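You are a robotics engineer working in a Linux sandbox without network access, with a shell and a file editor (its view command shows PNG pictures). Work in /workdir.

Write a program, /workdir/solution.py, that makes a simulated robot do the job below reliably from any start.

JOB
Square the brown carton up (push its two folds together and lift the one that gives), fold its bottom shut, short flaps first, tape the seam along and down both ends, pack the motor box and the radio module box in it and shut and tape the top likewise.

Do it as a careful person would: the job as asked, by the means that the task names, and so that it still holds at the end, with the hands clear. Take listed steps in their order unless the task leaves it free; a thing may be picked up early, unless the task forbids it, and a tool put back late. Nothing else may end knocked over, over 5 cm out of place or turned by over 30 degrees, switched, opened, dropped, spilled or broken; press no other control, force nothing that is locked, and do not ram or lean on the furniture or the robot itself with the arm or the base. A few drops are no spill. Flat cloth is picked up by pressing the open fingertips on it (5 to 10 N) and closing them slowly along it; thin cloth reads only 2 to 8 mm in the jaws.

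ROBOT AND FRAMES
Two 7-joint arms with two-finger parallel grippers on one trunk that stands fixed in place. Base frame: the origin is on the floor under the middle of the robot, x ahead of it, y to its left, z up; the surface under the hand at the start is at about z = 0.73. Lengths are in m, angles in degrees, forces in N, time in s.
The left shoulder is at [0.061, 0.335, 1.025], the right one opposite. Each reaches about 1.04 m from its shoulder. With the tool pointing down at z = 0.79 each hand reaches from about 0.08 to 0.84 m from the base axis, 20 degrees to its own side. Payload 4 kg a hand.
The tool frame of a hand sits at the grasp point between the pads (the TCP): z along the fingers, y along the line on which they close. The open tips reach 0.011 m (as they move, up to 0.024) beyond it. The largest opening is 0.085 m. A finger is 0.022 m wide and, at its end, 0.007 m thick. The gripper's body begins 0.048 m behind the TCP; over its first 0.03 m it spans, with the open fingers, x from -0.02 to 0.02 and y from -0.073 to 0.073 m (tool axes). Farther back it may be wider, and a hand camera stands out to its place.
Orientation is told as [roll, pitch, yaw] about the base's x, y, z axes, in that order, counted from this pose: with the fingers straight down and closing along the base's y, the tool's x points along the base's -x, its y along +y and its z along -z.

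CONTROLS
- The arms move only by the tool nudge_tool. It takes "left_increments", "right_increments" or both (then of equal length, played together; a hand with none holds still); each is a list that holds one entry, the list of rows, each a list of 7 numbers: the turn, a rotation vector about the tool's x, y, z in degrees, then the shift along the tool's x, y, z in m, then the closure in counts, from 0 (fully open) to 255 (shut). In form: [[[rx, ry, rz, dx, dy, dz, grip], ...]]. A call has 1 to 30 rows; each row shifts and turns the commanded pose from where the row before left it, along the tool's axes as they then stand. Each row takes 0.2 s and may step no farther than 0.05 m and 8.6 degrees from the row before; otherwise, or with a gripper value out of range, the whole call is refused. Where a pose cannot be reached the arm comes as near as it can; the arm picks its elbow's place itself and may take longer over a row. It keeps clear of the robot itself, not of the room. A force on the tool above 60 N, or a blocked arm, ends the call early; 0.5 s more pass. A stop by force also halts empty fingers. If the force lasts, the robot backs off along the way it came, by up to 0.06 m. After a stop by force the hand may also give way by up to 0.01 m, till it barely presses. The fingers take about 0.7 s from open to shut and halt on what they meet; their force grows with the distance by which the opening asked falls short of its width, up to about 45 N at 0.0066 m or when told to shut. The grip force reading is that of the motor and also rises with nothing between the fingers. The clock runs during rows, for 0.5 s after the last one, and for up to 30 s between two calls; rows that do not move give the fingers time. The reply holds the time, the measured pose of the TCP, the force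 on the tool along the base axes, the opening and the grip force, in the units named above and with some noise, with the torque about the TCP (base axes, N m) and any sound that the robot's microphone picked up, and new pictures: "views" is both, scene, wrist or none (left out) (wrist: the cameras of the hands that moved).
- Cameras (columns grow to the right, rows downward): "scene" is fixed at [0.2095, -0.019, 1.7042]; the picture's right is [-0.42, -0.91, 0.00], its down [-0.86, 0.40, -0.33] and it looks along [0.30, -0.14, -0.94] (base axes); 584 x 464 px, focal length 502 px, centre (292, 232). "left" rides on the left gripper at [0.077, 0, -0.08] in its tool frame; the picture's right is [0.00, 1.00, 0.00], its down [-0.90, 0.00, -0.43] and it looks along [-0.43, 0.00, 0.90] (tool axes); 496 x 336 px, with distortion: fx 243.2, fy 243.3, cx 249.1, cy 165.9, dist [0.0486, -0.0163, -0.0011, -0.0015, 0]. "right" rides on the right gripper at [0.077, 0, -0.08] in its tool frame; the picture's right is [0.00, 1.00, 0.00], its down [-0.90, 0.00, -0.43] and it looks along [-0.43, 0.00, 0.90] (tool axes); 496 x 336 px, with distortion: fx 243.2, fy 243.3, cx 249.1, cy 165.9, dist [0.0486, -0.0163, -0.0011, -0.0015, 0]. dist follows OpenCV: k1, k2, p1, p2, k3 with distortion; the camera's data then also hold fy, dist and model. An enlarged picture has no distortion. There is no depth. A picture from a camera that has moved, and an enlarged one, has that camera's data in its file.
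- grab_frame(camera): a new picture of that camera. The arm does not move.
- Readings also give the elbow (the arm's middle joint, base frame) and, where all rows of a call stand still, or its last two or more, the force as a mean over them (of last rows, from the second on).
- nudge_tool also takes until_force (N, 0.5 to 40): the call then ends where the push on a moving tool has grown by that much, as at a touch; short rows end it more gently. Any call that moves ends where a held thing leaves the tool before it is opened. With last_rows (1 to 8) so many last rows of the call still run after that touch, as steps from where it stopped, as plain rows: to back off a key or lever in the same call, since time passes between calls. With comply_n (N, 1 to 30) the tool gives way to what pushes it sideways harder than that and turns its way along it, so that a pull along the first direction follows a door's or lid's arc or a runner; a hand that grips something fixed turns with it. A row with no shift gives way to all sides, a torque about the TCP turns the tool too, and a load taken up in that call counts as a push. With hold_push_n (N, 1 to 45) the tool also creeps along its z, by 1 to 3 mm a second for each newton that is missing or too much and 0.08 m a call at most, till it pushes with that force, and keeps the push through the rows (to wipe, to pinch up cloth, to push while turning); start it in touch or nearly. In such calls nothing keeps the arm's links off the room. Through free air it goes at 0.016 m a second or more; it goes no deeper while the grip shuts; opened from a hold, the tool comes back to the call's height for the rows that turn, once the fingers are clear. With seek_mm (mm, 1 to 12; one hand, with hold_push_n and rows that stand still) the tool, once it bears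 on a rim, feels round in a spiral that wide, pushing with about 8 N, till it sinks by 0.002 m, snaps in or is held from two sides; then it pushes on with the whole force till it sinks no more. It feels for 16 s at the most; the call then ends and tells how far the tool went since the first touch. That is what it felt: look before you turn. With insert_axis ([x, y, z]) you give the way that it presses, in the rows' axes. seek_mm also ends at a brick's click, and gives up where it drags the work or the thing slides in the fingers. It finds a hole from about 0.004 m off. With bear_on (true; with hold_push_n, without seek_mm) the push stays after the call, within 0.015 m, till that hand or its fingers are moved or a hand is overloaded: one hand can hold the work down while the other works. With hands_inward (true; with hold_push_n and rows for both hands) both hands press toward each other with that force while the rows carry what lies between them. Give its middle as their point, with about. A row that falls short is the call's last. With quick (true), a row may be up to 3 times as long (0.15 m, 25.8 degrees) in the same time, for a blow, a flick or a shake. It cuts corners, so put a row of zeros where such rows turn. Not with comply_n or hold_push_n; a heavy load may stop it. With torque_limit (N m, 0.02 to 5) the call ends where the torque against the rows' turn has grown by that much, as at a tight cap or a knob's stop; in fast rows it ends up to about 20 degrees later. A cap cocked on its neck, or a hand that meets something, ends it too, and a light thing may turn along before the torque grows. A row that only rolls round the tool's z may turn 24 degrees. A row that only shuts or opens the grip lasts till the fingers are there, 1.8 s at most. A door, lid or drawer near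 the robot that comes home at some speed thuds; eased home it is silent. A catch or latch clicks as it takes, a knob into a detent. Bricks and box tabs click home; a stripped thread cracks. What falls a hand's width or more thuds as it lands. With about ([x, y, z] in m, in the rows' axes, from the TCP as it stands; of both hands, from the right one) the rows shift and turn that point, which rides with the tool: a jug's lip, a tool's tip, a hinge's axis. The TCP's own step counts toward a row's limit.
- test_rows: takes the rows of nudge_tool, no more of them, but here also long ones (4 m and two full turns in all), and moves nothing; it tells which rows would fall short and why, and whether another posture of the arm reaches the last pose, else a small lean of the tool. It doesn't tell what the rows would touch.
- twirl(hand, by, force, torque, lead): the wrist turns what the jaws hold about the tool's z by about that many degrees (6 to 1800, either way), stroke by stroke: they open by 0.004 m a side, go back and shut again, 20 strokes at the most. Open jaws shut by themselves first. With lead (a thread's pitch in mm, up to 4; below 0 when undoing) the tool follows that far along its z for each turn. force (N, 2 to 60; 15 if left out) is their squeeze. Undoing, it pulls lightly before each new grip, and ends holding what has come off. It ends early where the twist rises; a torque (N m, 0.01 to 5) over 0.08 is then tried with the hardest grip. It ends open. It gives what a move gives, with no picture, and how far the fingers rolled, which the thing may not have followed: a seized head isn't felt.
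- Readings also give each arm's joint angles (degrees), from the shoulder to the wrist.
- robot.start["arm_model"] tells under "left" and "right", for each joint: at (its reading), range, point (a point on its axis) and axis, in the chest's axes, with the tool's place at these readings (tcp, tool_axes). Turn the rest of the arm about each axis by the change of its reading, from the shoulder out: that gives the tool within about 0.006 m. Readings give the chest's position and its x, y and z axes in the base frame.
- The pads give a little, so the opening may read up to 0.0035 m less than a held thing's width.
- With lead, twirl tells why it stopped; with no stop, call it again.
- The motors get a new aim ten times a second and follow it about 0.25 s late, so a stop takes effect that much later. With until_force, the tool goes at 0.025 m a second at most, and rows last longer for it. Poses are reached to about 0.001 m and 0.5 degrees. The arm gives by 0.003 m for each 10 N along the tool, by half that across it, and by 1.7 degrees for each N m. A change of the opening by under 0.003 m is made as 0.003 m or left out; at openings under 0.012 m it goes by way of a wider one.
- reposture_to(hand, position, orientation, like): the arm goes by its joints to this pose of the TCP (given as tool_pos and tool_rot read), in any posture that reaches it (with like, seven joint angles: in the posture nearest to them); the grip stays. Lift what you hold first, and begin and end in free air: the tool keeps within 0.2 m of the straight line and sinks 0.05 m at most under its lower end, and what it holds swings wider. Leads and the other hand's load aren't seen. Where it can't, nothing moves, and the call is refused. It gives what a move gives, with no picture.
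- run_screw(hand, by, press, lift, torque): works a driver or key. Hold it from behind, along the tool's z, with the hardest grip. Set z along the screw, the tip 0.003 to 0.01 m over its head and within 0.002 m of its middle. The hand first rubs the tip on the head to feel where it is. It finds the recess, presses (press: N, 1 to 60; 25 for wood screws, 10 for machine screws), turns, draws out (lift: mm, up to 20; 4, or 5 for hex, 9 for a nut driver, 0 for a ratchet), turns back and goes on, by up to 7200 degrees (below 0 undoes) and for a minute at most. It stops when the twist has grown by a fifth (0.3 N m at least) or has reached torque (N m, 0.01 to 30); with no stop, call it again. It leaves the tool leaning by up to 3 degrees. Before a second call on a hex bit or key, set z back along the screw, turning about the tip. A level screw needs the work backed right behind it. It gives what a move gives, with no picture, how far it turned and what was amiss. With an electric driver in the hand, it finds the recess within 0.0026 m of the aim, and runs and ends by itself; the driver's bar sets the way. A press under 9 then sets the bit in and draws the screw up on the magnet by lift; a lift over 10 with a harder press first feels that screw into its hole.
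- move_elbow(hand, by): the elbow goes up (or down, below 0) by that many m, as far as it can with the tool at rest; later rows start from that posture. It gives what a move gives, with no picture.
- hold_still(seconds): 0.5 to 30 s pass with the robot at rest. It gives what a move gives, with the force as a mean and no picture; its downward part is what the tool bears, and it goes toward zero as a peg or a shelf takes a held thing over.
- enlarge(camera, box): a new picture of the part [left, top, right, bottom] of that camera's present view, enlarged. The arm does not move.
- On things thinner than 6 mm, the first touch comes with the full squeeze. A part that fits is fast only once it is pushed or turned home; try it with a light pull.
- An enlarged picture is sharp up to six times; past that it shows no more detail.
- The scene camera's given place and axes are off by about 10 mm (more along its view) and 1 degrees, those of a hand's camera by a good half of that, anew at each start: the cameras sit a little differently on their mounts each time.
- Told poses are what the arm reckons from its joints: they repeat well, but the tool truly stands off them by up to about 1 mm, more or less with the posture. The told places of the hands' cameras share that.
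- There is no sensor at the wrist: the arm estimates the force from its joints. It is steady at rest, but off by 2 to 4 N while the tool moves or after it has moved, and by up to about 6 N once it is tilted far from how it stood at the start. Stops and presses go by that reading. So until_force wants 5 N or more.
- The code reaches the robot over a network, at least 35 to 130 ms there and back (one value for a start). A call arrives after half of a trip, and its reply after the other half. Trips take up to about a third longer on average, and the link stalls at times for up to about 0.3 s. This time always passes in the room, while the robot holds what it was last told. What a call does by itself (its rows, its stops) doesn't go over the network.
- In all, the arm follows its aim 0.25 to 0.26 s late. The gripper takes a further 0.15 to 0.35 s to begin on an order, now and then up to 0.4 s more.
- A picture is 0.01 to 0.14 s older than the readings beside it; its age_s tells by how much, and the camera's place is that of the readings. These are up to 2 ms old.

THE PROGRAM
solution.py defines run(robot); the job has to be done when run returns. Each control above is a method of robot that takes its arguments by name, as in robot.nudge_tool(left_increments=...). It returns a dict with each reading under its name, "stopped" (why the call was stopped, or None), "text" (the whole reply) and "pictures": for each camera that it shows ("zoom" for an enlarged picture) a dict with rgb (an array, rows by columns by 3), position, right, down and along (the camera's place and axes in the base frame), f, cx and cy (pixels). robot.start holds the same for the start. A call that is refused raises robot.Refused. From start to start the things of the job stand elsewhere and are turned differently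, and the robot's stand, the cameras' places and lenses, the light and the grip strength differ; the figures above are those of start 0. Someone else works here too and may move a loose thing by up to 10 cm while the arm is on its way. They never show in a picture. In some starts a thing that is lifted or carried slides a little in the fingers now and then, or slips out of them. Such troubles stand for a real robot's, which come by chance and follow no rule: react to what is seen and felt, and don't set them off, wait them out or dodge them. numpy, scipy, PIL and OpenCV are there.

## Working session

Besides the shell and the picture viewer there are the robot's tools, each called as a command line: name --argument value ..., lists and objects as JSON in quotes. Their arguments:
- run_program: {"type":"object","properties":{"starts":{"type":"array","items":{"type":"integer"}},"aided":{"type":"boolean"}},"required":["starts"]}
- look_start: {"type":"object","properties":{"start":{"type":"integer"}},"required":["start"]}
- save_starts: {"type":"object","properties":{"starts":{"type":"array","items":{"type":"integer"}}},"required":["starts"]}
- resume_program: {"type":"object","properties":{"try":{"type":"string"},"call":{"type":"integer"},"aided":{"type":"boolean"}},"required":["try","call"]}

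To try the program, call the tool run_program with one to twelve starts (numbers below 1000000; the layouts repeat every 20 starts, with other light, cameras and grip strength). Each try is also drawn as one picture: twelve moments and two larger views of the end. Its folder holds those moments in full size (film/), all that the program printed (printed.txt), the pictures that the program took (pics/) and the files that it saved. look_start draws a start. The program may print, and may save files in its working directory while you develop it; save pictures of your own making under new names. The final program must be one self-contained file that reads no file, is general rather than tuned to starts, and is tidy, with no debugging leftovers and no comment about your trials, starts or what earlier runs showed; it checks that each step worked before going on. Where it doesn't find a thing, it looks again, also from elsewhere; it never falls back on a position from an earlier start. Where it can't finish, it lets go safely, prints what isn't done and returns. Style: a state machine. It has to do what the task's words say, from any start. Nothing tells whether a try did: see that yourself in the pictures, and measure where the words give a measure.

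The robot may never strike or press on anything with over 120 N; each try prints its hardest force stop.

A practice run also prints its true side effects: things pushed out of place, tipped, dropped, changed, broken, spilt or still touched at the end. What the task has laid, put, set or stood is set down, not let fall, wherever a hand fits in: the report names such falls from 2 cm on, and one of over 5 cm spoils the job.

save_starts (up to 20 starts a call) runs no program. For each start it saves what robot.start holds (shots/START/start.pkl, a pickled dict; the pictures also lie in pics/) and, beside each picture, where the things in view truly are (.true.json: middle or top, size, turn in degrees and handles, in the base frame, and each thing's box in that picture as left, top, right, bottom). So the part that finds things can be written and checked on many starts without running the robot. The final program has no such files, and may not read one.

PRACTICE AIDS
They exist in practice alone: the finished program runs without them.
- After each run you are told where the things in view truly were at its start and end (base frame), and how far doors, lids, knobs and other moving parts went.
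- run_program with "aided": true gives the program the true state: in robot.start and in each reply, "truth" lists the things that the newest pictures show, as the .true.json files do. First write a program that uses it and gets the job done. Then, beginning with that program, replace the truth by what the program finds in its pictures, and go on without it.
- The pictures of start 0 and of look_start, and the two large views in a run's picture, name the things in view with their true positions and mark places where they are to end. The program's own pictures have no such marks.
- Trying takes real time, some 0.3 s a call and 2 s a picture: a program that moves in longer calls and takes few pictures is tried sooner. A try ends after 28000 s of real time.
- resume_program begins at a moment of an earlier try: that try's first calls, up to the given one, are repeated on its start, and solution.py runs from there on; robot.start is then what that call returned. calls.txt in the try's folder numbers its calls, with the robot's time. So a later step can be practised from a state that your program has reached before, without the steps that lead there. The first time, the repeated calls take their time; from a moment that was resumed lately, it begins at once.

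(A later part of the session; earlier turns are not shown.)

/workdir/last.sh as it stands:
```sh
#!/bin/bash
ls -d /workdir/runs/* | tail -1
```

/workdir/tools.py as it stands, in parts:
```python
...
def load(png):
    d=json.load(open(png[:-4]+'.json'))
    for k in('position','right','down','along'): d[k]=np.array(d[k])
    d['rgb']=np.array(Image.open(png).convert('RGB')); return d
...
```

```bash
cd /workdir; R=$(./last.sh); cat $R/printed.txt | cut -c1-160 | head -32
```

```text
[1] a=0 t=37.6 stop=None
    l [0.4212, -0.0934, 0.7531] [0.1, 0.2, -88.1] err [ 0.   1.7 -0.2] 0.2 F [-2.2, 5.0, 2.4] M [-0.04, -0.3, -0.11] w 0.0485 0.2 q [44, 52, -8, 82, 9, 46, -148
    r [0.434, -0.4549, 0.754] [0.1, 0.1, 91.8] err [ 0.3 -2.1  0.7] 0.2 F [-0.3, -2.1, -0.5] M [-0.21, -0.15, 0.03] w 0.0485 0.2 q [-33, 41, -21, 116, 31, 27, -
    T: [0.426, -0.204, 0.732] -88.0 0 BBF 0; BTF 0; BW 178; FBF 0; FTF 0; LBF 0; LTF 0; LW 2; RBF -0; RTF -0; RW 2
[2] a=20 t=42.5 stop=None
    l [0.4223, -0.1035, 0.8183] [0.0, 1.0, -88.1] err [ 0.5  8.2 -1.1] 1.0 F [-1.3, 13.8, 2.9] M [0.19, 0.0, -0.43] w 0.0485 0.5 q [45, 48, -8, 76, 8, 56, -147]
    r [0.4343, -0.4547, 0.7536] [0.0, 0.5, 91.6] err [ 0.8 -7.1  0.3] 0.6 F [0.0, -12.6, -0.6] M [-0.16, -0.06, 0.15] w 0.0485 0.5 q [-32, 41, -20, 116, 31, 27,
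    T: [0.427, -0.208, 0.764] -88.0 19 BBF 0; BTF 0; BW 159; FBF 0; FTF 0; LBF 0; LTF 0; LW 21; RBF -0; RTF -0; RW 21
[3] a=60 t=47.8 stop=None
    l [0.425, -0.1826, 0.9168] [0.1, -34.9, -88.3] err [0.7 1.2 5. ] 0.3 F [-1.4, 6.9, 5.4] M [-0.25, -0.1, -0.28] w 0.0488 1.4 q [23, 40, -31, 92, -8, 26, -129
    r [0.4345, -0.4585, 0.753] [0.1, 0.1, 91.8] err [ 0.7 -2.8 -0.3] 0.2 F [0.4, -3.5, -1.8] M [-0.03, 0.09, 0.09] w 0.0479 0.1 q [-33, 42, -21, 115, 31, 27, -9
    T: [0.428, -0.253, 0.819] -88.0 60 BBF 0; BTF 0; BW 118; FBF 0; FTF 0; LBF 0; LTF 0; LW 62; RBF 0; RTF 0; RW 62
[4] a=90 t=52.0 stop=None
    l [0.4274, -0.2807, 0.9247] [0.1, -34.9, -88.1] err [-0.3 -0.5  0.1] 0.1 F [-0.6, 2.5, 1.2] M [0.05, -0.05, -0.04] w 0.0485 0.0 q [37, 46, -25, 74, -5, 33, 
    r [0.4342, -0.4661, 0.7562] [0.0, -25.2, 91.9] err [ 0.1 -0.8  0.2] 0.2 F [-0.7, -0.2, 0.2] M [0.0, -0.28, -0.08] w 0.0485 0.0 q [-61, 56, -42, 102, 18, 46,
    T: [0.429, -0.304, 0.863] -88.0 89 BBF 0; BTF 0; BW 103; FBF 0; FTF 0; LBF 0; LTF 0; LW 77; RBF 0; RTF 0; RW 77
[5] a=110 t=55.3 stop=None
    l [0.4291, -0.337, 0.9006] [0.1, -34.9, -88.1] err [-0.5 -0.2 -0.3] 0.1 F [-0.4, 1.7, 1.5] M [0.06, -0.01, 0.12] w 0.0485 0.1 q [43, 52, -21, 64, -4, 35, -1
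    r [0.4347, -0.4761, 0.7551] [-0.1, -44.7, 92.0] err [ 0.2 -0.5  0.3] 0.3 F [1.6, -0.5, 1.5] M [0.03, -0.08, 0.21] w 0.0485 0.1 q [-69, 71, -48, 87, 12, 63, 
    T: [0.431, -0.37, 0.93] 92.0 104 BBF 0; BTF 0; BW 122; FBF 0; FTF 0; LBF 0; LTF 0; LW 58; RBF 0; RTF 0; RW 58
[6] a=130 t=56.9 stop=stopped in row 5 (right hand): the force on the tool passed its limit at 60 N (the readings are from after the stop); the commanded pose i
    l [0.431, -0.3533, 0.8879] [-0.3, -32.8, -88.1] err [0. 0. 0.] 0.0 F [0.5, 2.0, -0.6] M [-0.17, 0.07, -0.09] w 0.0485 0.0 q [46, 56, -18, 57, -3, 40, -143]
    r [0.4363, -0.5345, 0.8411] [-0.1, -44.7, 92.0] err [0. 0. 0.] 0.0 F [0.2, -0.8, -0.2] M [0.19, -0.23, 0.05] w 0.0479 0.0 q [-72, 65, -50, 77, 9, 79, -59]
    > the right forearm leant on something, up to 18 N
    > stops so far: 1, the hardest at 60 N
    T: [0.433, -0.436, 0.945] 92.0 120 BBF 0; BTF 0; BW 124; FBF 0; FTF 0; LBF 0; LTF 0; LW 56; RBF 0; RTF 0; RW 56
[7] a=146 t=57.9 stop=stopped in row 2 (right hand): the arm was blocked (forearm on something outside); the commanded pose is now the measured one
    l [0.4324, -0.3564, 0.8862] [0.1, -32.7, -88.3] err [0. 0. 0.] 0.0 F [0.0, 2.7, -0.2] M [-0.18, 0.03, -0.15] w 0.0485 0.1 q [47, 56, -18, 56, -3, 40, -143]
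    r [0.4323, -0.5303, 0.8483] [0.6, -45.9, 92.7] err [0. 0. 0.] 0.0 F [0.9, 0.1, -1.0] M [0.4, -0.24, 0.04] w 0.0479 0.1 q [-71, 65, -50, 77, 8, 81, -59]
    > the right forearm leant on something, up to 102 N
    > hardest press of base, trunk or arm so far: 82 N
    > stops so far: 2, the hardest at 60 N
```

```bash
cd /workdir; ls; cat dev/lib.py; cat dev/st.py; cat dev/gun.py; cat b.sh
```

```text
__pycache__
b.sh
dev
last.sh
mont.py
pics
runs
shots
solution.py
start0
tools.py
view
import math, time, pickle
import numpy as np
import cv2
from scipy.spatial.transform import Rotation as Rot
np.set_printoptions(precision=4, suppress=True, linewidth=160)
R0=np.diag([-1.,1.,-1.])
def V(*a): return np.array(a,float)
def unit(v): v=np.asarray(v,float); return v/np.linalg.norm(v)
def rot(axis,deg): return Rot.from_rotvec(unit(axis)*math.radians(deg)).as_matrix()
X,Y,Z=np.eye(3)
def rpy(r,p,y): return Rot.from_euler('xyz',[r,p,y],degrees=True).as_matrix()@R0
def to_rpy(R): return Rot.from_matrix(R@R0).as_euler('xyz',degrees=True)
def frame(z,y):
    z=unit(z); y=np.asarray(y,float); y=unit(y-z*(y@z)); return np.column_stack([np.cross(y,z),y,z])
def framex(z,x):
    z=unit(z); x=np.asarray(x,float); x=unit(x-z*(x@z)); return np.column_stack([x,np.cross(z,x),z])
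def ang(Ra,Rb): return math.degrees(np.linalg.norm(Rot.from_matrix(Ra.T@Rb).as_rotvec()))
CAM_P=V(0.077,0,-0.08)
CAM_R=np.column_stack([V(0,1,0),unit([-0.902,0,-0.4315]),unit([-0.4315,0,0.902])])
def cam_pose(eye,target,down):
    z=unit(np.asarray(target)-eye); d=np.asarray(down,float); d=unit(d-z*(d@z))
    C=np.column_stack([np.cross(d,z),d,z]); R=C@CAM_R.T
    return eye-R@CAM_P,R
class Bot:
    def __init__(s,robot):
        s.robot=robot; s.r=robot.start; s.n=0
        s.p={};s.R={};s.g={};s.truth={}
        for h in('left','right'):
            s.sync(h); w=s.r[h+'_grip_width']; s.g[h]=int(np.clip(round(255*(1-w/0.085)),0,255))
        s.take(s.r); s.kin={h:Kin(pickle.load(open("/workdir/shots/0/start.pkl","rb")),h) for h in("left","right")}
    def take(s,r):
        if 'left_tool_pos' in r: s.r=r
        t=r.get('truth')
        if t:
            if isinstance(t,dict): t=t['things']
            for x in t: s.truth[x['name']]=x
        return r
    def pos(s,h): return np.array(s.r[h+'_tool_pos'])
    def ori(s,h): return rpy(*s.r[h+'_tool_rot'])
    def force(s,h): return np.array(s.r[h+'_ft_force'])
    def sync(s,h): s.p[h]=s.pos(h); s.R[h]=s.ori(h)
    def call(s,name,**kw):
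        s.n+=1
        return s.take(getattr(s.robot,name)(**kw))
    def show(s,tag=''):
        r=s.r
        print(f"[{s.n}] {tag} t={r['time_s']} stop={r.get('stopped')}")
        for h in('left','right'):
            print('   ',h[0],r[h+'_tool_pos'],r[h+'_tool_rot'],'err',((s.pos(h)-s.p[h])*1000).round(1),round(ang(s.ori(h),s.R[h]),1),'F',r[h+'_ft_force'],'M',r[h+'_moment'],'w',r[h+'_grip_width'],r[h+'_grasp_force'],'q',[int(q) for q in r[h+'_joint angles']])
        for l in r['text'].split('\n'):
            if not l.startswith(('left_','right_','time_s','chest','stopped in')) and l.strip() and 'joints allow' not in l: print('    >',l)
    def move(s,left=None,right=None,step=0.04,turn=8.0,views=None,hold=0,**kw):
        """left/right: list of (p,R,grip); None entries keep the former value"""
        paths={h:(w if isinstance(w,list) else [w]) for h,w in(('left',left),('right',right)) if w is not None}
        N=max(len(w) for w in paths.values())
        cur={h:(s.p[h],s.R[h],s.g[h]) for h in paths}
        seq={h:[] for h in paths}
        for i in range(N):
            tg={};n=1
            for h,w in paths.items():
                t=tuple(w[min(i,len(w)-1)])+(None,None)
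                t=tuple(cur[h][k] if t[k] is None else t[k] for k in range(3)); t=(np.asarray(t[0],float),)+t[1:]
                tg[h]=t
                n=max(n,math.ceil(np.linalg.norm(t[0]-cur[h][0])/step-1e-6),math.ceil(ang(t[1],cur[h][1])/turn-1e-6))
            for h in paths:
                a,b=cur[h],tg[h]; rv=Rot.from_matrix(a[1].T@b[1]).as_rotvec()
                for k in range(1,n+1):
                    seq[h].append((a[0]+(b[0]-a[0])*k/n,a[1]@Rot.from_rotvec(rv*k/n).as_matrix(),b[2]))
                cur[h]=b
        for h in paths: seq[h]+=[seq[h][-1]]*hold
        M=len(next(iter(seq.values())))
        for i in range(0,M,30):
            args={}
            for h in paths:
                rows=[];p,R=s.p[h],s.R[h]
                for q,Q,g in seq[h][i:i+30]:
                    rows.append([float(x) for x in Rot.from_matrix(R.T@Q).as_rotvec(degrees=True)]+[float(x) for x in R.T@(q-p)]+[int(g)])
                    p,R=q,Q
                args[h+'_increments']=[rows]; s.p[h],s.R[h],s.g[h]=p,R,g
            if views and i+30>=M: args['views']=views
            r=s.call('nudge_tool',**args,**kw)
            if r['stopped']:
                for h in paths: s.sync(h)
                break
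        return r
    def repose(s,h,p,R,like=None):
        kw={} if like is None else {'like':[float(x) for x in like]}
        r=s.call('reposture_to',hand=h,position=[float(x) for x in p],orientation=[float(x) for x in to_rpy(R)],**kw)
        s.sync(h); return r
    def zoom(s,cam,box): return s.call('enlarge',camera=cam,box=[int(b) for b in box])['pictures']['zoom']
    def grab(s,cam): return s.call('grab_frame',camera=cam)['pictures'][cam]
    def parts(s):
        out=[]
        for k,t in s.truth.items():
            if 'now' in t: out.append(''.join(w[0] for w in k.split()[2:]).upper()+f" {t['now']:.0f}")
        c=s.truth.get('brown carton',{})
        print('    T:',c.get('centre'),c.get('yaw'),c.get('tilt'),'; '.join(sorted(out)))
def project(pic,P):
    P=np.atleast_2d(P)-pic['position']; x=P@pic['right']; y=P@pic['down']; z=P@pic['along']
    x=x/z;y=y/z
    if 'dist' in pic:
        k1,k2,p1,p2,k3=pic['dist']; r2=x*x+y*y; s=1+k1*r2+k2*r2*r2+k3*r2**3
        x,y=x*s+2*p1*x*y+p2*(r2+2*x*x),y*s+p1*(r2+2*y*y)+2*p2*x*y
    return np.column_stack([pic['cx']+pic['f']*x,pic['cy']+pic.get('fy',pic['f'])*y])
def zoom_at(b,cam,pic,P,size):
    u,v=project(pic,P)[0]; H,W=pic['rgb'].shape[:2]
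    w=size*pic['f']/np.linalg.norm(P-pic['position']); w=min(max(w,W/6),W); h=w*H/W
    l=np.clip(u-w/2,0,W-w); t=np.clip(v-h/2,0,H-h)
    return b.zoom(cam,[l,t,l+w,t+h])
def axrot(a,t):
    c,s=math.cos(t),math.sin(t); x,y,z=a; C=1-c
    return np.array([[c+x*x*C,x*y*C-z*s,x*z*C+y*s],[y*x*C+z*s,c+y*y*C,y*z*C-x*s],[z*x*C-y*s,z*y*C+x*s,c+z*z*C]])
def logR(R):
    v=np.array([R[2,1]-R[1,2],R[0,2]-R[2,0],R[1,0]-R[0,1]])/2; s=np.linalg.norm(v); c=(np.trace(R)-1)/2
    if s<1e-6: return v if c>0 else Rot.from_matrix(R).as_rotvec()
    return v*math.atan2(s,c)/s
class Kin:
    def __init__(s,start,h):
        m=start['arm_model'][h]; o=np.array(start['chest position']); s.h=h
        s.at=np.radians(m['at']); s.lo,s.hi=np.radians(m['range']).T
        s.pt=np.array(m['point'])+o; s.ax=np.array([unit(a) for a in m['axis']])
        s.tcp=np.array(m['tcp'])+o; U,_,W=np.linalg.svd(np.array(m['tool_axes']).T); s.Rt=U@W
    def fk(s,q):
        R=np.eye(3);t=np.zeros(3);P=np.empty((7,3));A=np.empty((7,3))
        for i in range(7):
            P[i]=R@s.pt[i]+t; A[i]=R@s.ax[i]
            Q=axrot(A[i],q[i]-s.at[i]); R=Q@R; t=Q@(t-P[i])+P[i]
        return R@s.tcp+t,R@s.Rt,P,A
    def ik(s,p,R,q,elbow=None,it=40,wrap=False):
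        q=np.array(q,float)
        for k in range(it):
            x,Q,P,A=s.fk(q); e=np.r_[p-x,0.3*logR(R@Q.T)]
            J=np.vstack([np.cross(A,x-P).T,0.3*A.T])
            Ji=J.T@np.linalg.inv(J@J.T+1e-4*np.eye(6)); d=Ji@e
            if elbow is not None:
                Je=np.zeros((3,7)); Je[:,:3]=np.cross(A[:3],P[3]-P[:3]).T
                n=np.linalg.svd(J)[2][-1]; g=Je@n
                d=d+n*np.clip(g@(elbow-P[3])/(g@g+1e-3),-0.3,0.3)*0.7
            m=np.abs(d).max()
            q=q+d*min(1,0.4/max(m,1e-9))
            if wrap: q[::2]=(q[::2]+math.pi)%(2*math.pi)-math.pi; q[1::2]=np.clip(q[1::2],s.lo[1::2],s.hi[1::2])
            else: q=np.clip(q,s.lo,s.hi)
            if m<1e-3: break
        x,Q,P,A=s.fk(q)
        return q,np.linalg.norm(p-x)+0.3*np.linalg.norm(logR(R@Q.T)),P
    def solve(s,p,R,out=0.1):
        sg=1 if s.h=='left' else -1
        w=p-0.31*R[:,2]; sh=s.pt[1]; az=math.atan2(w[1]-sh[1],w[0]-sh[0])
        el=(sh+w)/2+V(0,sg*out,0.35)
        best=None
        for q5,q6 in((0,1.2),(1.5,1.2),(-1.5,1.2),(3,1.2)):
            q,e,P=s.ik(p,R,[-sg*az,0.4,0,1.5,q5,q6,0],el,wrap=True)
            if q[5]<0 and abs(q[4])>math.pi/2 or q[5]>0 and abs(q[4])>2.2:
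                q=q.copy(); q[5]*=-1; q[[4,6]]=(q[[4,6]]+2*math.pi)%(2*math.pi)-math.pi
            if best is None or e<best[1]: best=(q,e,P)
            if e<1e-3: break
        return best
def goto(b,h,p,R,out=0.1):
    q,e,P=b.kin[h].solve(p,R,out)
    return b.repose(h,p,R,np.clip(np.degrees(q),-174,174))
TZ=0.73
def sind(a): return math.sin(math.radians(a))
def cosd(a): return math.cos(math.radians(a))
def width_of(g): return max(0.0,0.0853*(1-g/255))
def tip_of(g): return 0.024-0.0567+math.sqrt(0.057**2-(width_of(g)/2-0.006)**2)
def edge_hand(edge,out,lean,g,up=Z):
    """hand whose inner fingertip edge is at edge; it leans toward out, camera outside"""
    R=framex(-up*cosd(lean)-out*sind(lean),out*cosd(lean)-up*sind(lean))
    return edge+0.011*R[:,0]-tip_of(g)*R[:,2],R,g
ROLLER=V(0.1415,-0.0505,0); RR_=0.012
def gun_R(u,phi):
    """gun axes when the handle points phi degrees up from the travel direction u"""
    hd=u*math.cos(math.radians(phi))+Z*math.sin(math.radians(phi)); gz=np.cross(Z,u)
    return np.column_stack([-hd,np.cross(gz,-hd),gz])
GRIP_P=V(-0.047,-0.017,0.0); GRIP_R=framex(-Z,X)
def gun_tool(roller,u,phi):
    G=gun_R(u,phi); return roller+G@(GRIP_P-ROLLER),G@GRIP_R
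def gun_in_hand(b):
    print('    gun',{k:v for k,v in b.truth['red tape gun'].items() if k not in('name','box')})
def roller_now(b):
    G=b.ori('right')@GRIP_R.T; return b.pos('right')+G@(ROLLER-GRIP_P)
#!/bin/bash
cd /workdir; cat dev/lib.py "$@" > solution.py; python3 -m py_compile solution.py
```

```bash
cd /workdir; cat dev/e2.py; echo ------; cat dev/e3.py; ls runs; cat shots/0/pics/*scene*.true.json | head -150
```

```text
def run(robot):
    b=Bot(robot); b.g={'left':110,'right':110}
    u=rot(Z,-88)@X; v=np.cross(Z,u)
    c=V(0.425,-0.204,0.73); Lf=c-0.1*u; Rf=c+0.24*u; Hh=c+0.1*u+0.0035*Z
    I=np.interp
    def poses(a):
        pre=I(a,[0,1,2,6,10,20,30,50,70],[2,10,15,15,12,8,5,2,1])/1000
        d=-u*cosd(a)+Z*sind(a); n=-u*sind(a)-Z*cosd(a)
        lean=I(a,[20,60,110,145],[0,35,35,25])
        r=I(a,[0,40,60,90,110,145],[0.2,0.2,0.195,0.18,0.165,0.135])
        off=I(a,[0,20,40,60],[0.0015,0.004,0.006,0.0035])
        eL=Hh+r*d+off*n+pre*u
        lr=I(a,[65,110],[0,45]); h=0.002+0.022*sind(lr)
        eR=Rf+Z*h-pre*u+u*(I(a,[0,90],[0,0.0035])+max(0,-h*cosd(a)/max(sind(a),0.1)))
        k=max(0,a-110); eR=eR+u*min(k,15)*0.008+Z*min(k,15)*0.012
        return edge_hand(eL,-u,lean,110),edge_hand(eR,u,lr,110)
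    def go(al,**k):
        P=[poses(a) for a in al]
        r=b.move(left=[p[0] for p in P],right=[p[1] for p in P],hold=3,views='scene',**k); b.show('a=%s'%al[-1]); b.parts()
    go([0],step=0.003)
    go([0.3,0.6,1,1.5,2,3,4,5,6,7,8,9,10,12,14,16,18,20])
    go(np.arange(22,61,2))
    go(np.arange(62,91,2))
    go(np.arange(92,111,2))
    go(np.arange(112,131,2))
    go(np.arange(132,147,2))
    for al in (np.arange(144,119,-2),np.arange(118,99,-2),np.arange(98,77,-2)):
        b.move(left=[edge_hand(Hh+0.135*(-u*cosd(a)+Z*sind(a))+0.0035*(-u*sind(a)-Z*cosd(a)),-u,25,110) for a in al],hold=2,views='scene'); b.show('back %d'%al[-1]); b.parts()
------
def run(robot):
    b=Bot(robot); b.g['right']=255
    u=rot(Z,2)@-X
    def look():
        ro=roller_now(b); print('    roller',ro)
        zoom_at(b,'left',b.grab('left'),ro-0.03*u,0.25); gun_in_hand(b)
    b.move(left=cam_pose(V(0.52,0.0,0.87),V(0.45,-0.2,0.74),Z)); b.show()
    for phi,dz in((80,0.009),(122,0.006),(40,0.012)):
        b.move(right=gun_tool(V(0.51,-0.2,0.77),u,phi),step=0.02,turn=5)
        b.move(right=gun_tool(V(0.51,-0.2,0.752-dz),u,phi),step=0.003,hold=6); b.show('press %d'%phi)
        b.move(right=(b.p['right']+0.06*u,),step=0.003); b.show('drag'); look()
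        b.move(right=(b.p['right']+0.03*Z,),step=0.005); b.show('lift'); look()
002_start7
003_start7
004_start3
005_start0
006_start0
007_start0
008_start0
009_start0
010_start0
011_start0
012_start0
013_start0
014_start0
{"time_s": 0.0, "things": [{"name": "brown carton", "centre": [0.425, -0.204, 0.732], "size": [0.2, 0.096, 0.004], "yaw": -88.0, "tilt": 0, "foot_top_z": [0.73, 0.733]}, {"name": "motor box", "centre": [0.496, 0.079, 0.75], "size": [0.056, 0.056, 0.04], "yaw": 68.0, "tilt": 0, "foot_top_z": [0.73, 0.77], "box": [165, 261, 199, 296]}, {"name": "brown carton inside", "top": [0.383, -0.205, 0.803], "size": [0.188, 0.128], "yaw": -88.0}, {"name": "radio module box", "centre": [0.693, 0.027, 0.746], "size": [0.095, 0.052, 0.032], "yaw": 99.0, "tilt": 0, "foot_top_z": [0.73, 0.762], "box": [143, 159, 199, 208]}, {"name": "brown carton back wall", "centre": [0.429, -0.344, 0.741], "moves": "turns", "axis": [-1.0, -0.03, 0.0], "pivot": [0.432, -0.444, 0.739], "now": 178.0, "shut_open": [90.0, 0.0], "box": [336, 182, 446, 265]}, {"name": "brown carton back top flap", "centre": [0.513, -0.342, 0.741], "handles": [[0.54, -0.341, 0.741]], "moves": "turns", "axis": [-0.03, 1.0, 0.0], "pivot": [0.477, -0.343, 0.741], "now": 0.0, "shut_open": [90.0, 0.0], "box": [321, 155, 420, 222]}, {"name": "brown carton front top flap", "centre": [0.509, -0.202, 0.732], "handles": [[0.536, -0.201, 0.732]], "moves": "turns", "axis": [0.03, -1.0, 0.0], "pivot": [0.473, -0.203, 0.732], "now": 0.0, "shut_open": [90.0, 0.0], "box": [260, 194, 337, 231]}, {"name": "brown carton back bottom flap", "centre": [0.345, -0.346, 0.741], "handles": [[0.319, -0.379, 0.741]], "moves": "turns", "axis": [0.03, -1.0, 0.0], "pivot": [0.381, -0.345, 0.741], "now": 0.0, "shut_open": [90.0, 0.0], "box":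 [361, 222, 464, 295]}, {"name": "brown carton left wall", "centre": [0.424, -0.174, 0.738], "moves": "turns", "axis": [-1.0, -0.03, 0.0], "pivot": [0.426, -0.244, 0.739], "now": 2.0, "shut_open": [90.0, 0.0], "box": [274, 224, 358, 295]}, {"name": "brown carton left top flap", "centre": [0.504, -0.172, 0.738], "handles": [[0.532, -0.171, 0.738]], "moves": "turns", "axis": [-0.03, 1.0, -0.03], "pivot": [0.469, -0.173, 0.738], "now": 0.0, "shut_open": [90.0, 0.0], "box": [261, 196, 336, 254]}, {"name": "folded orange t-shirt", "centre": [0.49, 0.268, 0.761], "size": [0.215, 0.244, 0.021], "yaw": -89.0, "tilt": 0, "foot_top_z": [0.749, 0.773], "box": [20, 269, 155, 403]}, {"name": "brown carton front bottom flap", "centre": [0.341, -0.206, 0.732], "handles": [[0.313, -0.175, 0.732]], "moves": "turns", "axis": [-0.03, 1.0, 0.0], "pivot": [0.377, -0.205, 0.732], "now": 0.0, "shut_open": [90.0, 0.0], "box": [297, 265, 402, 329]}, {"name": "brown carton left bottom flap", "centre": [0.345, -0.176, 0.738], "handles": [[0.318, -0.199, 0.739]], "moves": "turns", "axis": [0.03, -1.0, 0.03], "pivot": [0.38, -0.175, 0.738], "now": 0.0, "shut_open": [90.0, 0.0], "box": [297, 263, 375, 327]}, {"name": "carton leaflet", "centre": [0.827, -0.284, 0.863], "size": [0.42, 0.193, 0.265], "yaw": -94.0, "tilt": 0, "foot_top_z": [0.73, 0.995], "box": [155, 0, 384, 148]}, {"name": "red tape gun", "centre": [0.511, -0.629, 0.759], "size": [0.307, 0.125, 0.058], "yaw": 0.0, "tilt": 0, "foot_top_z": [0.73, 0.788], "handles": [[0.417, -0.646, 0.759]], "box": [457, 60, 547, 194]}]}
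```

View /workdir/start0/pics/000_scene.png

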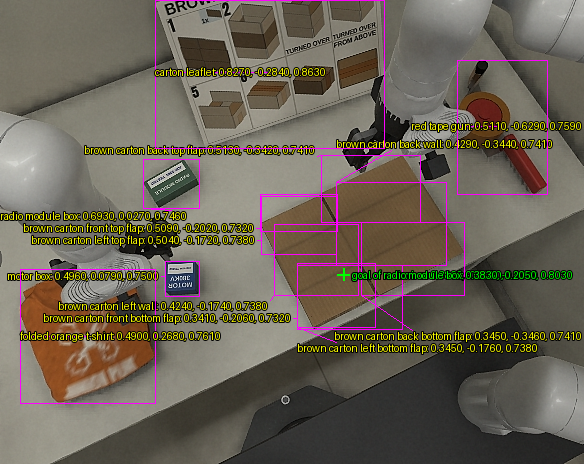

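```bash
cd /workdir; cat > dev/layouts.py <<'E'
import json,glob,numpy as np
def layout(s):
    T={}
    for f in glob.glob(f'/workdir/shots/{s}/pics/*.true.json'):
        for t in json.load(open(f))['things']: T[t['name']]=t
    return T
if __name__=='__main__':
    import cv2
    names=set()
    ims=[]
    for s in range(20):
        T=layout(s); names|=set(T)
        o=[]
        im=np.full((300,420,3),255,np.uint8)
        def px(p): return (int((0.65-p[1])*280),int((1.1-p[0])*280))
        def rect(c,sx,sy,yaw,col):
            u=np.array([np.cos(np.radians(yaw)),np.sin(np.radians(yaw))]); v=np.array([-u[1],u[0]])
            P=[px(np.array(c[:2])+a*sx/2*u+b*sy/2*v) for a,b in((1,1),(1,-1),(-1,-1),(-1,1))]
            cv2.polylines(im,[np.array(P)],True,col,1); return P
        for k,col in(('brown carton',(0,100,160)),('motor box',(255,0,0)),('radio module box',(0,160,0)),('red tape gun',(0,0,255)),('folded orange t-shirt',(0,140,255)),('carton leaflet',(0,0,0))):
            t=T.get(k)
            if not t: o.append(' '*19); continue
            c=np.array(t['centre']); y=t['yaw']; o.append('%5.2f %5.2f %5.0f |'%(c[0],c[1],y))
            if k=='brown carton':
                u=np.array([np.cos(np.radians(y)),np.sin(np.radians(y)),0]); rect(c+0.07*u,0.34,0.236,y,col); cv2.circle(im,px(c-0.1*u),3,col,-1)
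            else: rect(c,t['size'][0],t['size'][1],y,col)
        ts=T.get('folded orange t-shirt')
        if ts:
            cv2.line(im,px((ts['centre'][0]-0.19,0.6)),px((ts['centre'][0]-0.19,-0.8)),(150,150,150)); cv2.line(im,px((0.1,ts['centre'][1]-1.06)),px((1,ts['centre'][1]-1.06)),(150,150,150))
        for y in(0.335,-0.335): cv2.circle(im,px((0.061,y)),6,(90,90,90),-1)
        cv2.putText(im,str(s),(5,20),0,0.7,(0,0,0),2); cv2.rectangle(im,(0,0),(419,299),(200,200,200)); ims.append(im)
        print('%2d'%s,' '.join(o))
    print(names)
    cv2.imwrite('/workdir/view/layouts.png',np.vstack([np.hstack(ims[i:i+4]) for i in range(0,20,4)]))
E
python3 dev/layouts.py; python3 -c "
import pickle;s=pickle.load(open('shots/0/start.pkl','rb'));print(s['arm_model']['left']['range'],s['arm_model']['right']['range'])"
```

```text
 0  0.42 -0.20   -88 |  0.50  0.08    68 |  0.69  0.03    99 |  0.51 -0.63     0 |  0.49  0.27   -89 |  0.83 -0.28   -94 |
 1  0.31 -0.16   -69 |  0.54  0.14   -90 |  0.47 -0.01   156 |  0.39 -0.53    20 |  0.39  0.32   -91 |  0.72 -0.25   -97 |
 2  0.48 -0.20   -78 |  0.49  0.17   149 |  0.51  0.01   150 |  0.54 -0.50     3 |  0.54  0.37   -89 |                    
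 3  0.36 -0.21   -60 |  0.37  0.03   178 |  0.47  0.05    82 |  0.48 -0.52    22 |  0.39  0.32   -91 |  0.72 -0.11  -100 |
 4  0.51 -0.19  -113 |  0.40  0.01   140 |  0.57  0.04   -52 |  0.49 -0.53    -4 |  0.44  0.32   -91 |  0.79 -0.29   -84 |
 5  0.50 -0.12   -77 |  0.60  0.22    98 |  0.47  0.08    -9 |  0.46 -0.48    23 |  0.44  0.42   -91 |  0.74 -0.12   -80 |
 6  0.48 -0.09  -132 |  0.32  0.11    63 |  0.48  0.12   143 |  0.46 -0.43    30 |  0.39  0.42   -91 |  0.77 -0.16   -88 |
 7  0.33 -0.10   -97 |  0.46  0.11    70 |  0.31  0.10  -174 |  0.52 -0.49    -7 |  0.39  0.42   -91 |  0.65 -0.13   -89 |
 8  0.37 -0.29   -56 |  0.31 -0.01   163 |  0.47  0.04   114 |  0.52 -0.65    -4 |                      0.73 -0.20   -93 |
 9  0.47  0.04   -99 |  0.57  0.20   -92 |  0.46  0.26  -168 |                      0.54  0.47   -91 |                    
10  0.63 -0.10   -99 |  0.38 -0.08   176 |  0.59  0.09   -52 |  0.60 -0.58    27 |  0.49  0.32   -91 |  0.87 -0.20   -91 |
11  0.54 -0.21  -121 |  0.46  0.01   136 |  0.45  0.13     0 |  0.49 -0.56   -16 |  0.49  0.32   -89 |  0.82 -0.30   -94 |
12  0.49 -0.12    15 |  0.57  0.10    -5 |  0.50  0.21   140 |  0.53 -0.37    16 |  0.49  0.42   -91 |                    
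13  0.48 -0.02     7 |  0.35  0.13  -154 |  0.46  0.15  -137 |  0.49 -0.43    21 |  0.49  0.37   -89 |  0.82 -0.13  -101 |
14  0.41 -0.03   -89 |  0.32  0.13   152 |  0.43  0.23    63 |                      0.44  0.47   -91 |  0.74  0.06   -79 |
15  0.60 -0.10  -112 |  0.48  0.13  -107 |  0.42 -0.07    -8 |                      0.54  0.32   -91 |                    
16  0.42 -0.01   -79 |  0.42  0.27    26 |  0.57  0.18  -102 |  0.53 -0.34     6 |  0.44  0.47   -89 |  0.79 -0.02   -87 |
17  0.47 -0.10  -104 |  0.60  0.11   134 |  0.65 -0.07   104 |  0.58 -0.44    10 |  0.49  0.37   -91 |                    
18  0.36 -0.32   -69 |  0.43 -0.10    27 |  0.55  0.05   142 |  0.56 -0.62    15 |  0.39  0.27   -89 |                    
19  0.49 -0.16   -91 |  0.57  0.09  -132 |  0.39  0.05     6 |  0.52 -0.48    10 |  0.49  0.37   -91 |  0.83 -0.26   -92 |
{'red tape gun', 'brown carton front bottom flap', 'brown carton inside', 'brown carton back top flap', 'radio module box', 'carton leaflet', 'brown carton left bottom flap', 'brown carton right top flap', 'brown carton left top flap', 'brown carton left wall', 'brown carton', 'motor box', 'brown carton back wall', 'folded orange t-shirt', 'brown carton back bottom flap', 'brown carton front top flap', 'brown carton right bottom flap'}
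[[-175.0, 175.0], [-126.0, 126.0], [-175.0, 175.0], [2.0, 145.0], [-175.0, 175.0], [-117.0, 117.0], [-175.0, 175.0]] [[-175.0, 175.0], [-126.0, 126.0], [-175.0, 175.0], [2.0, 145.0], [-175.0, 175.0], [-117.0, 117.0], [-175.0, 175.0]]
```

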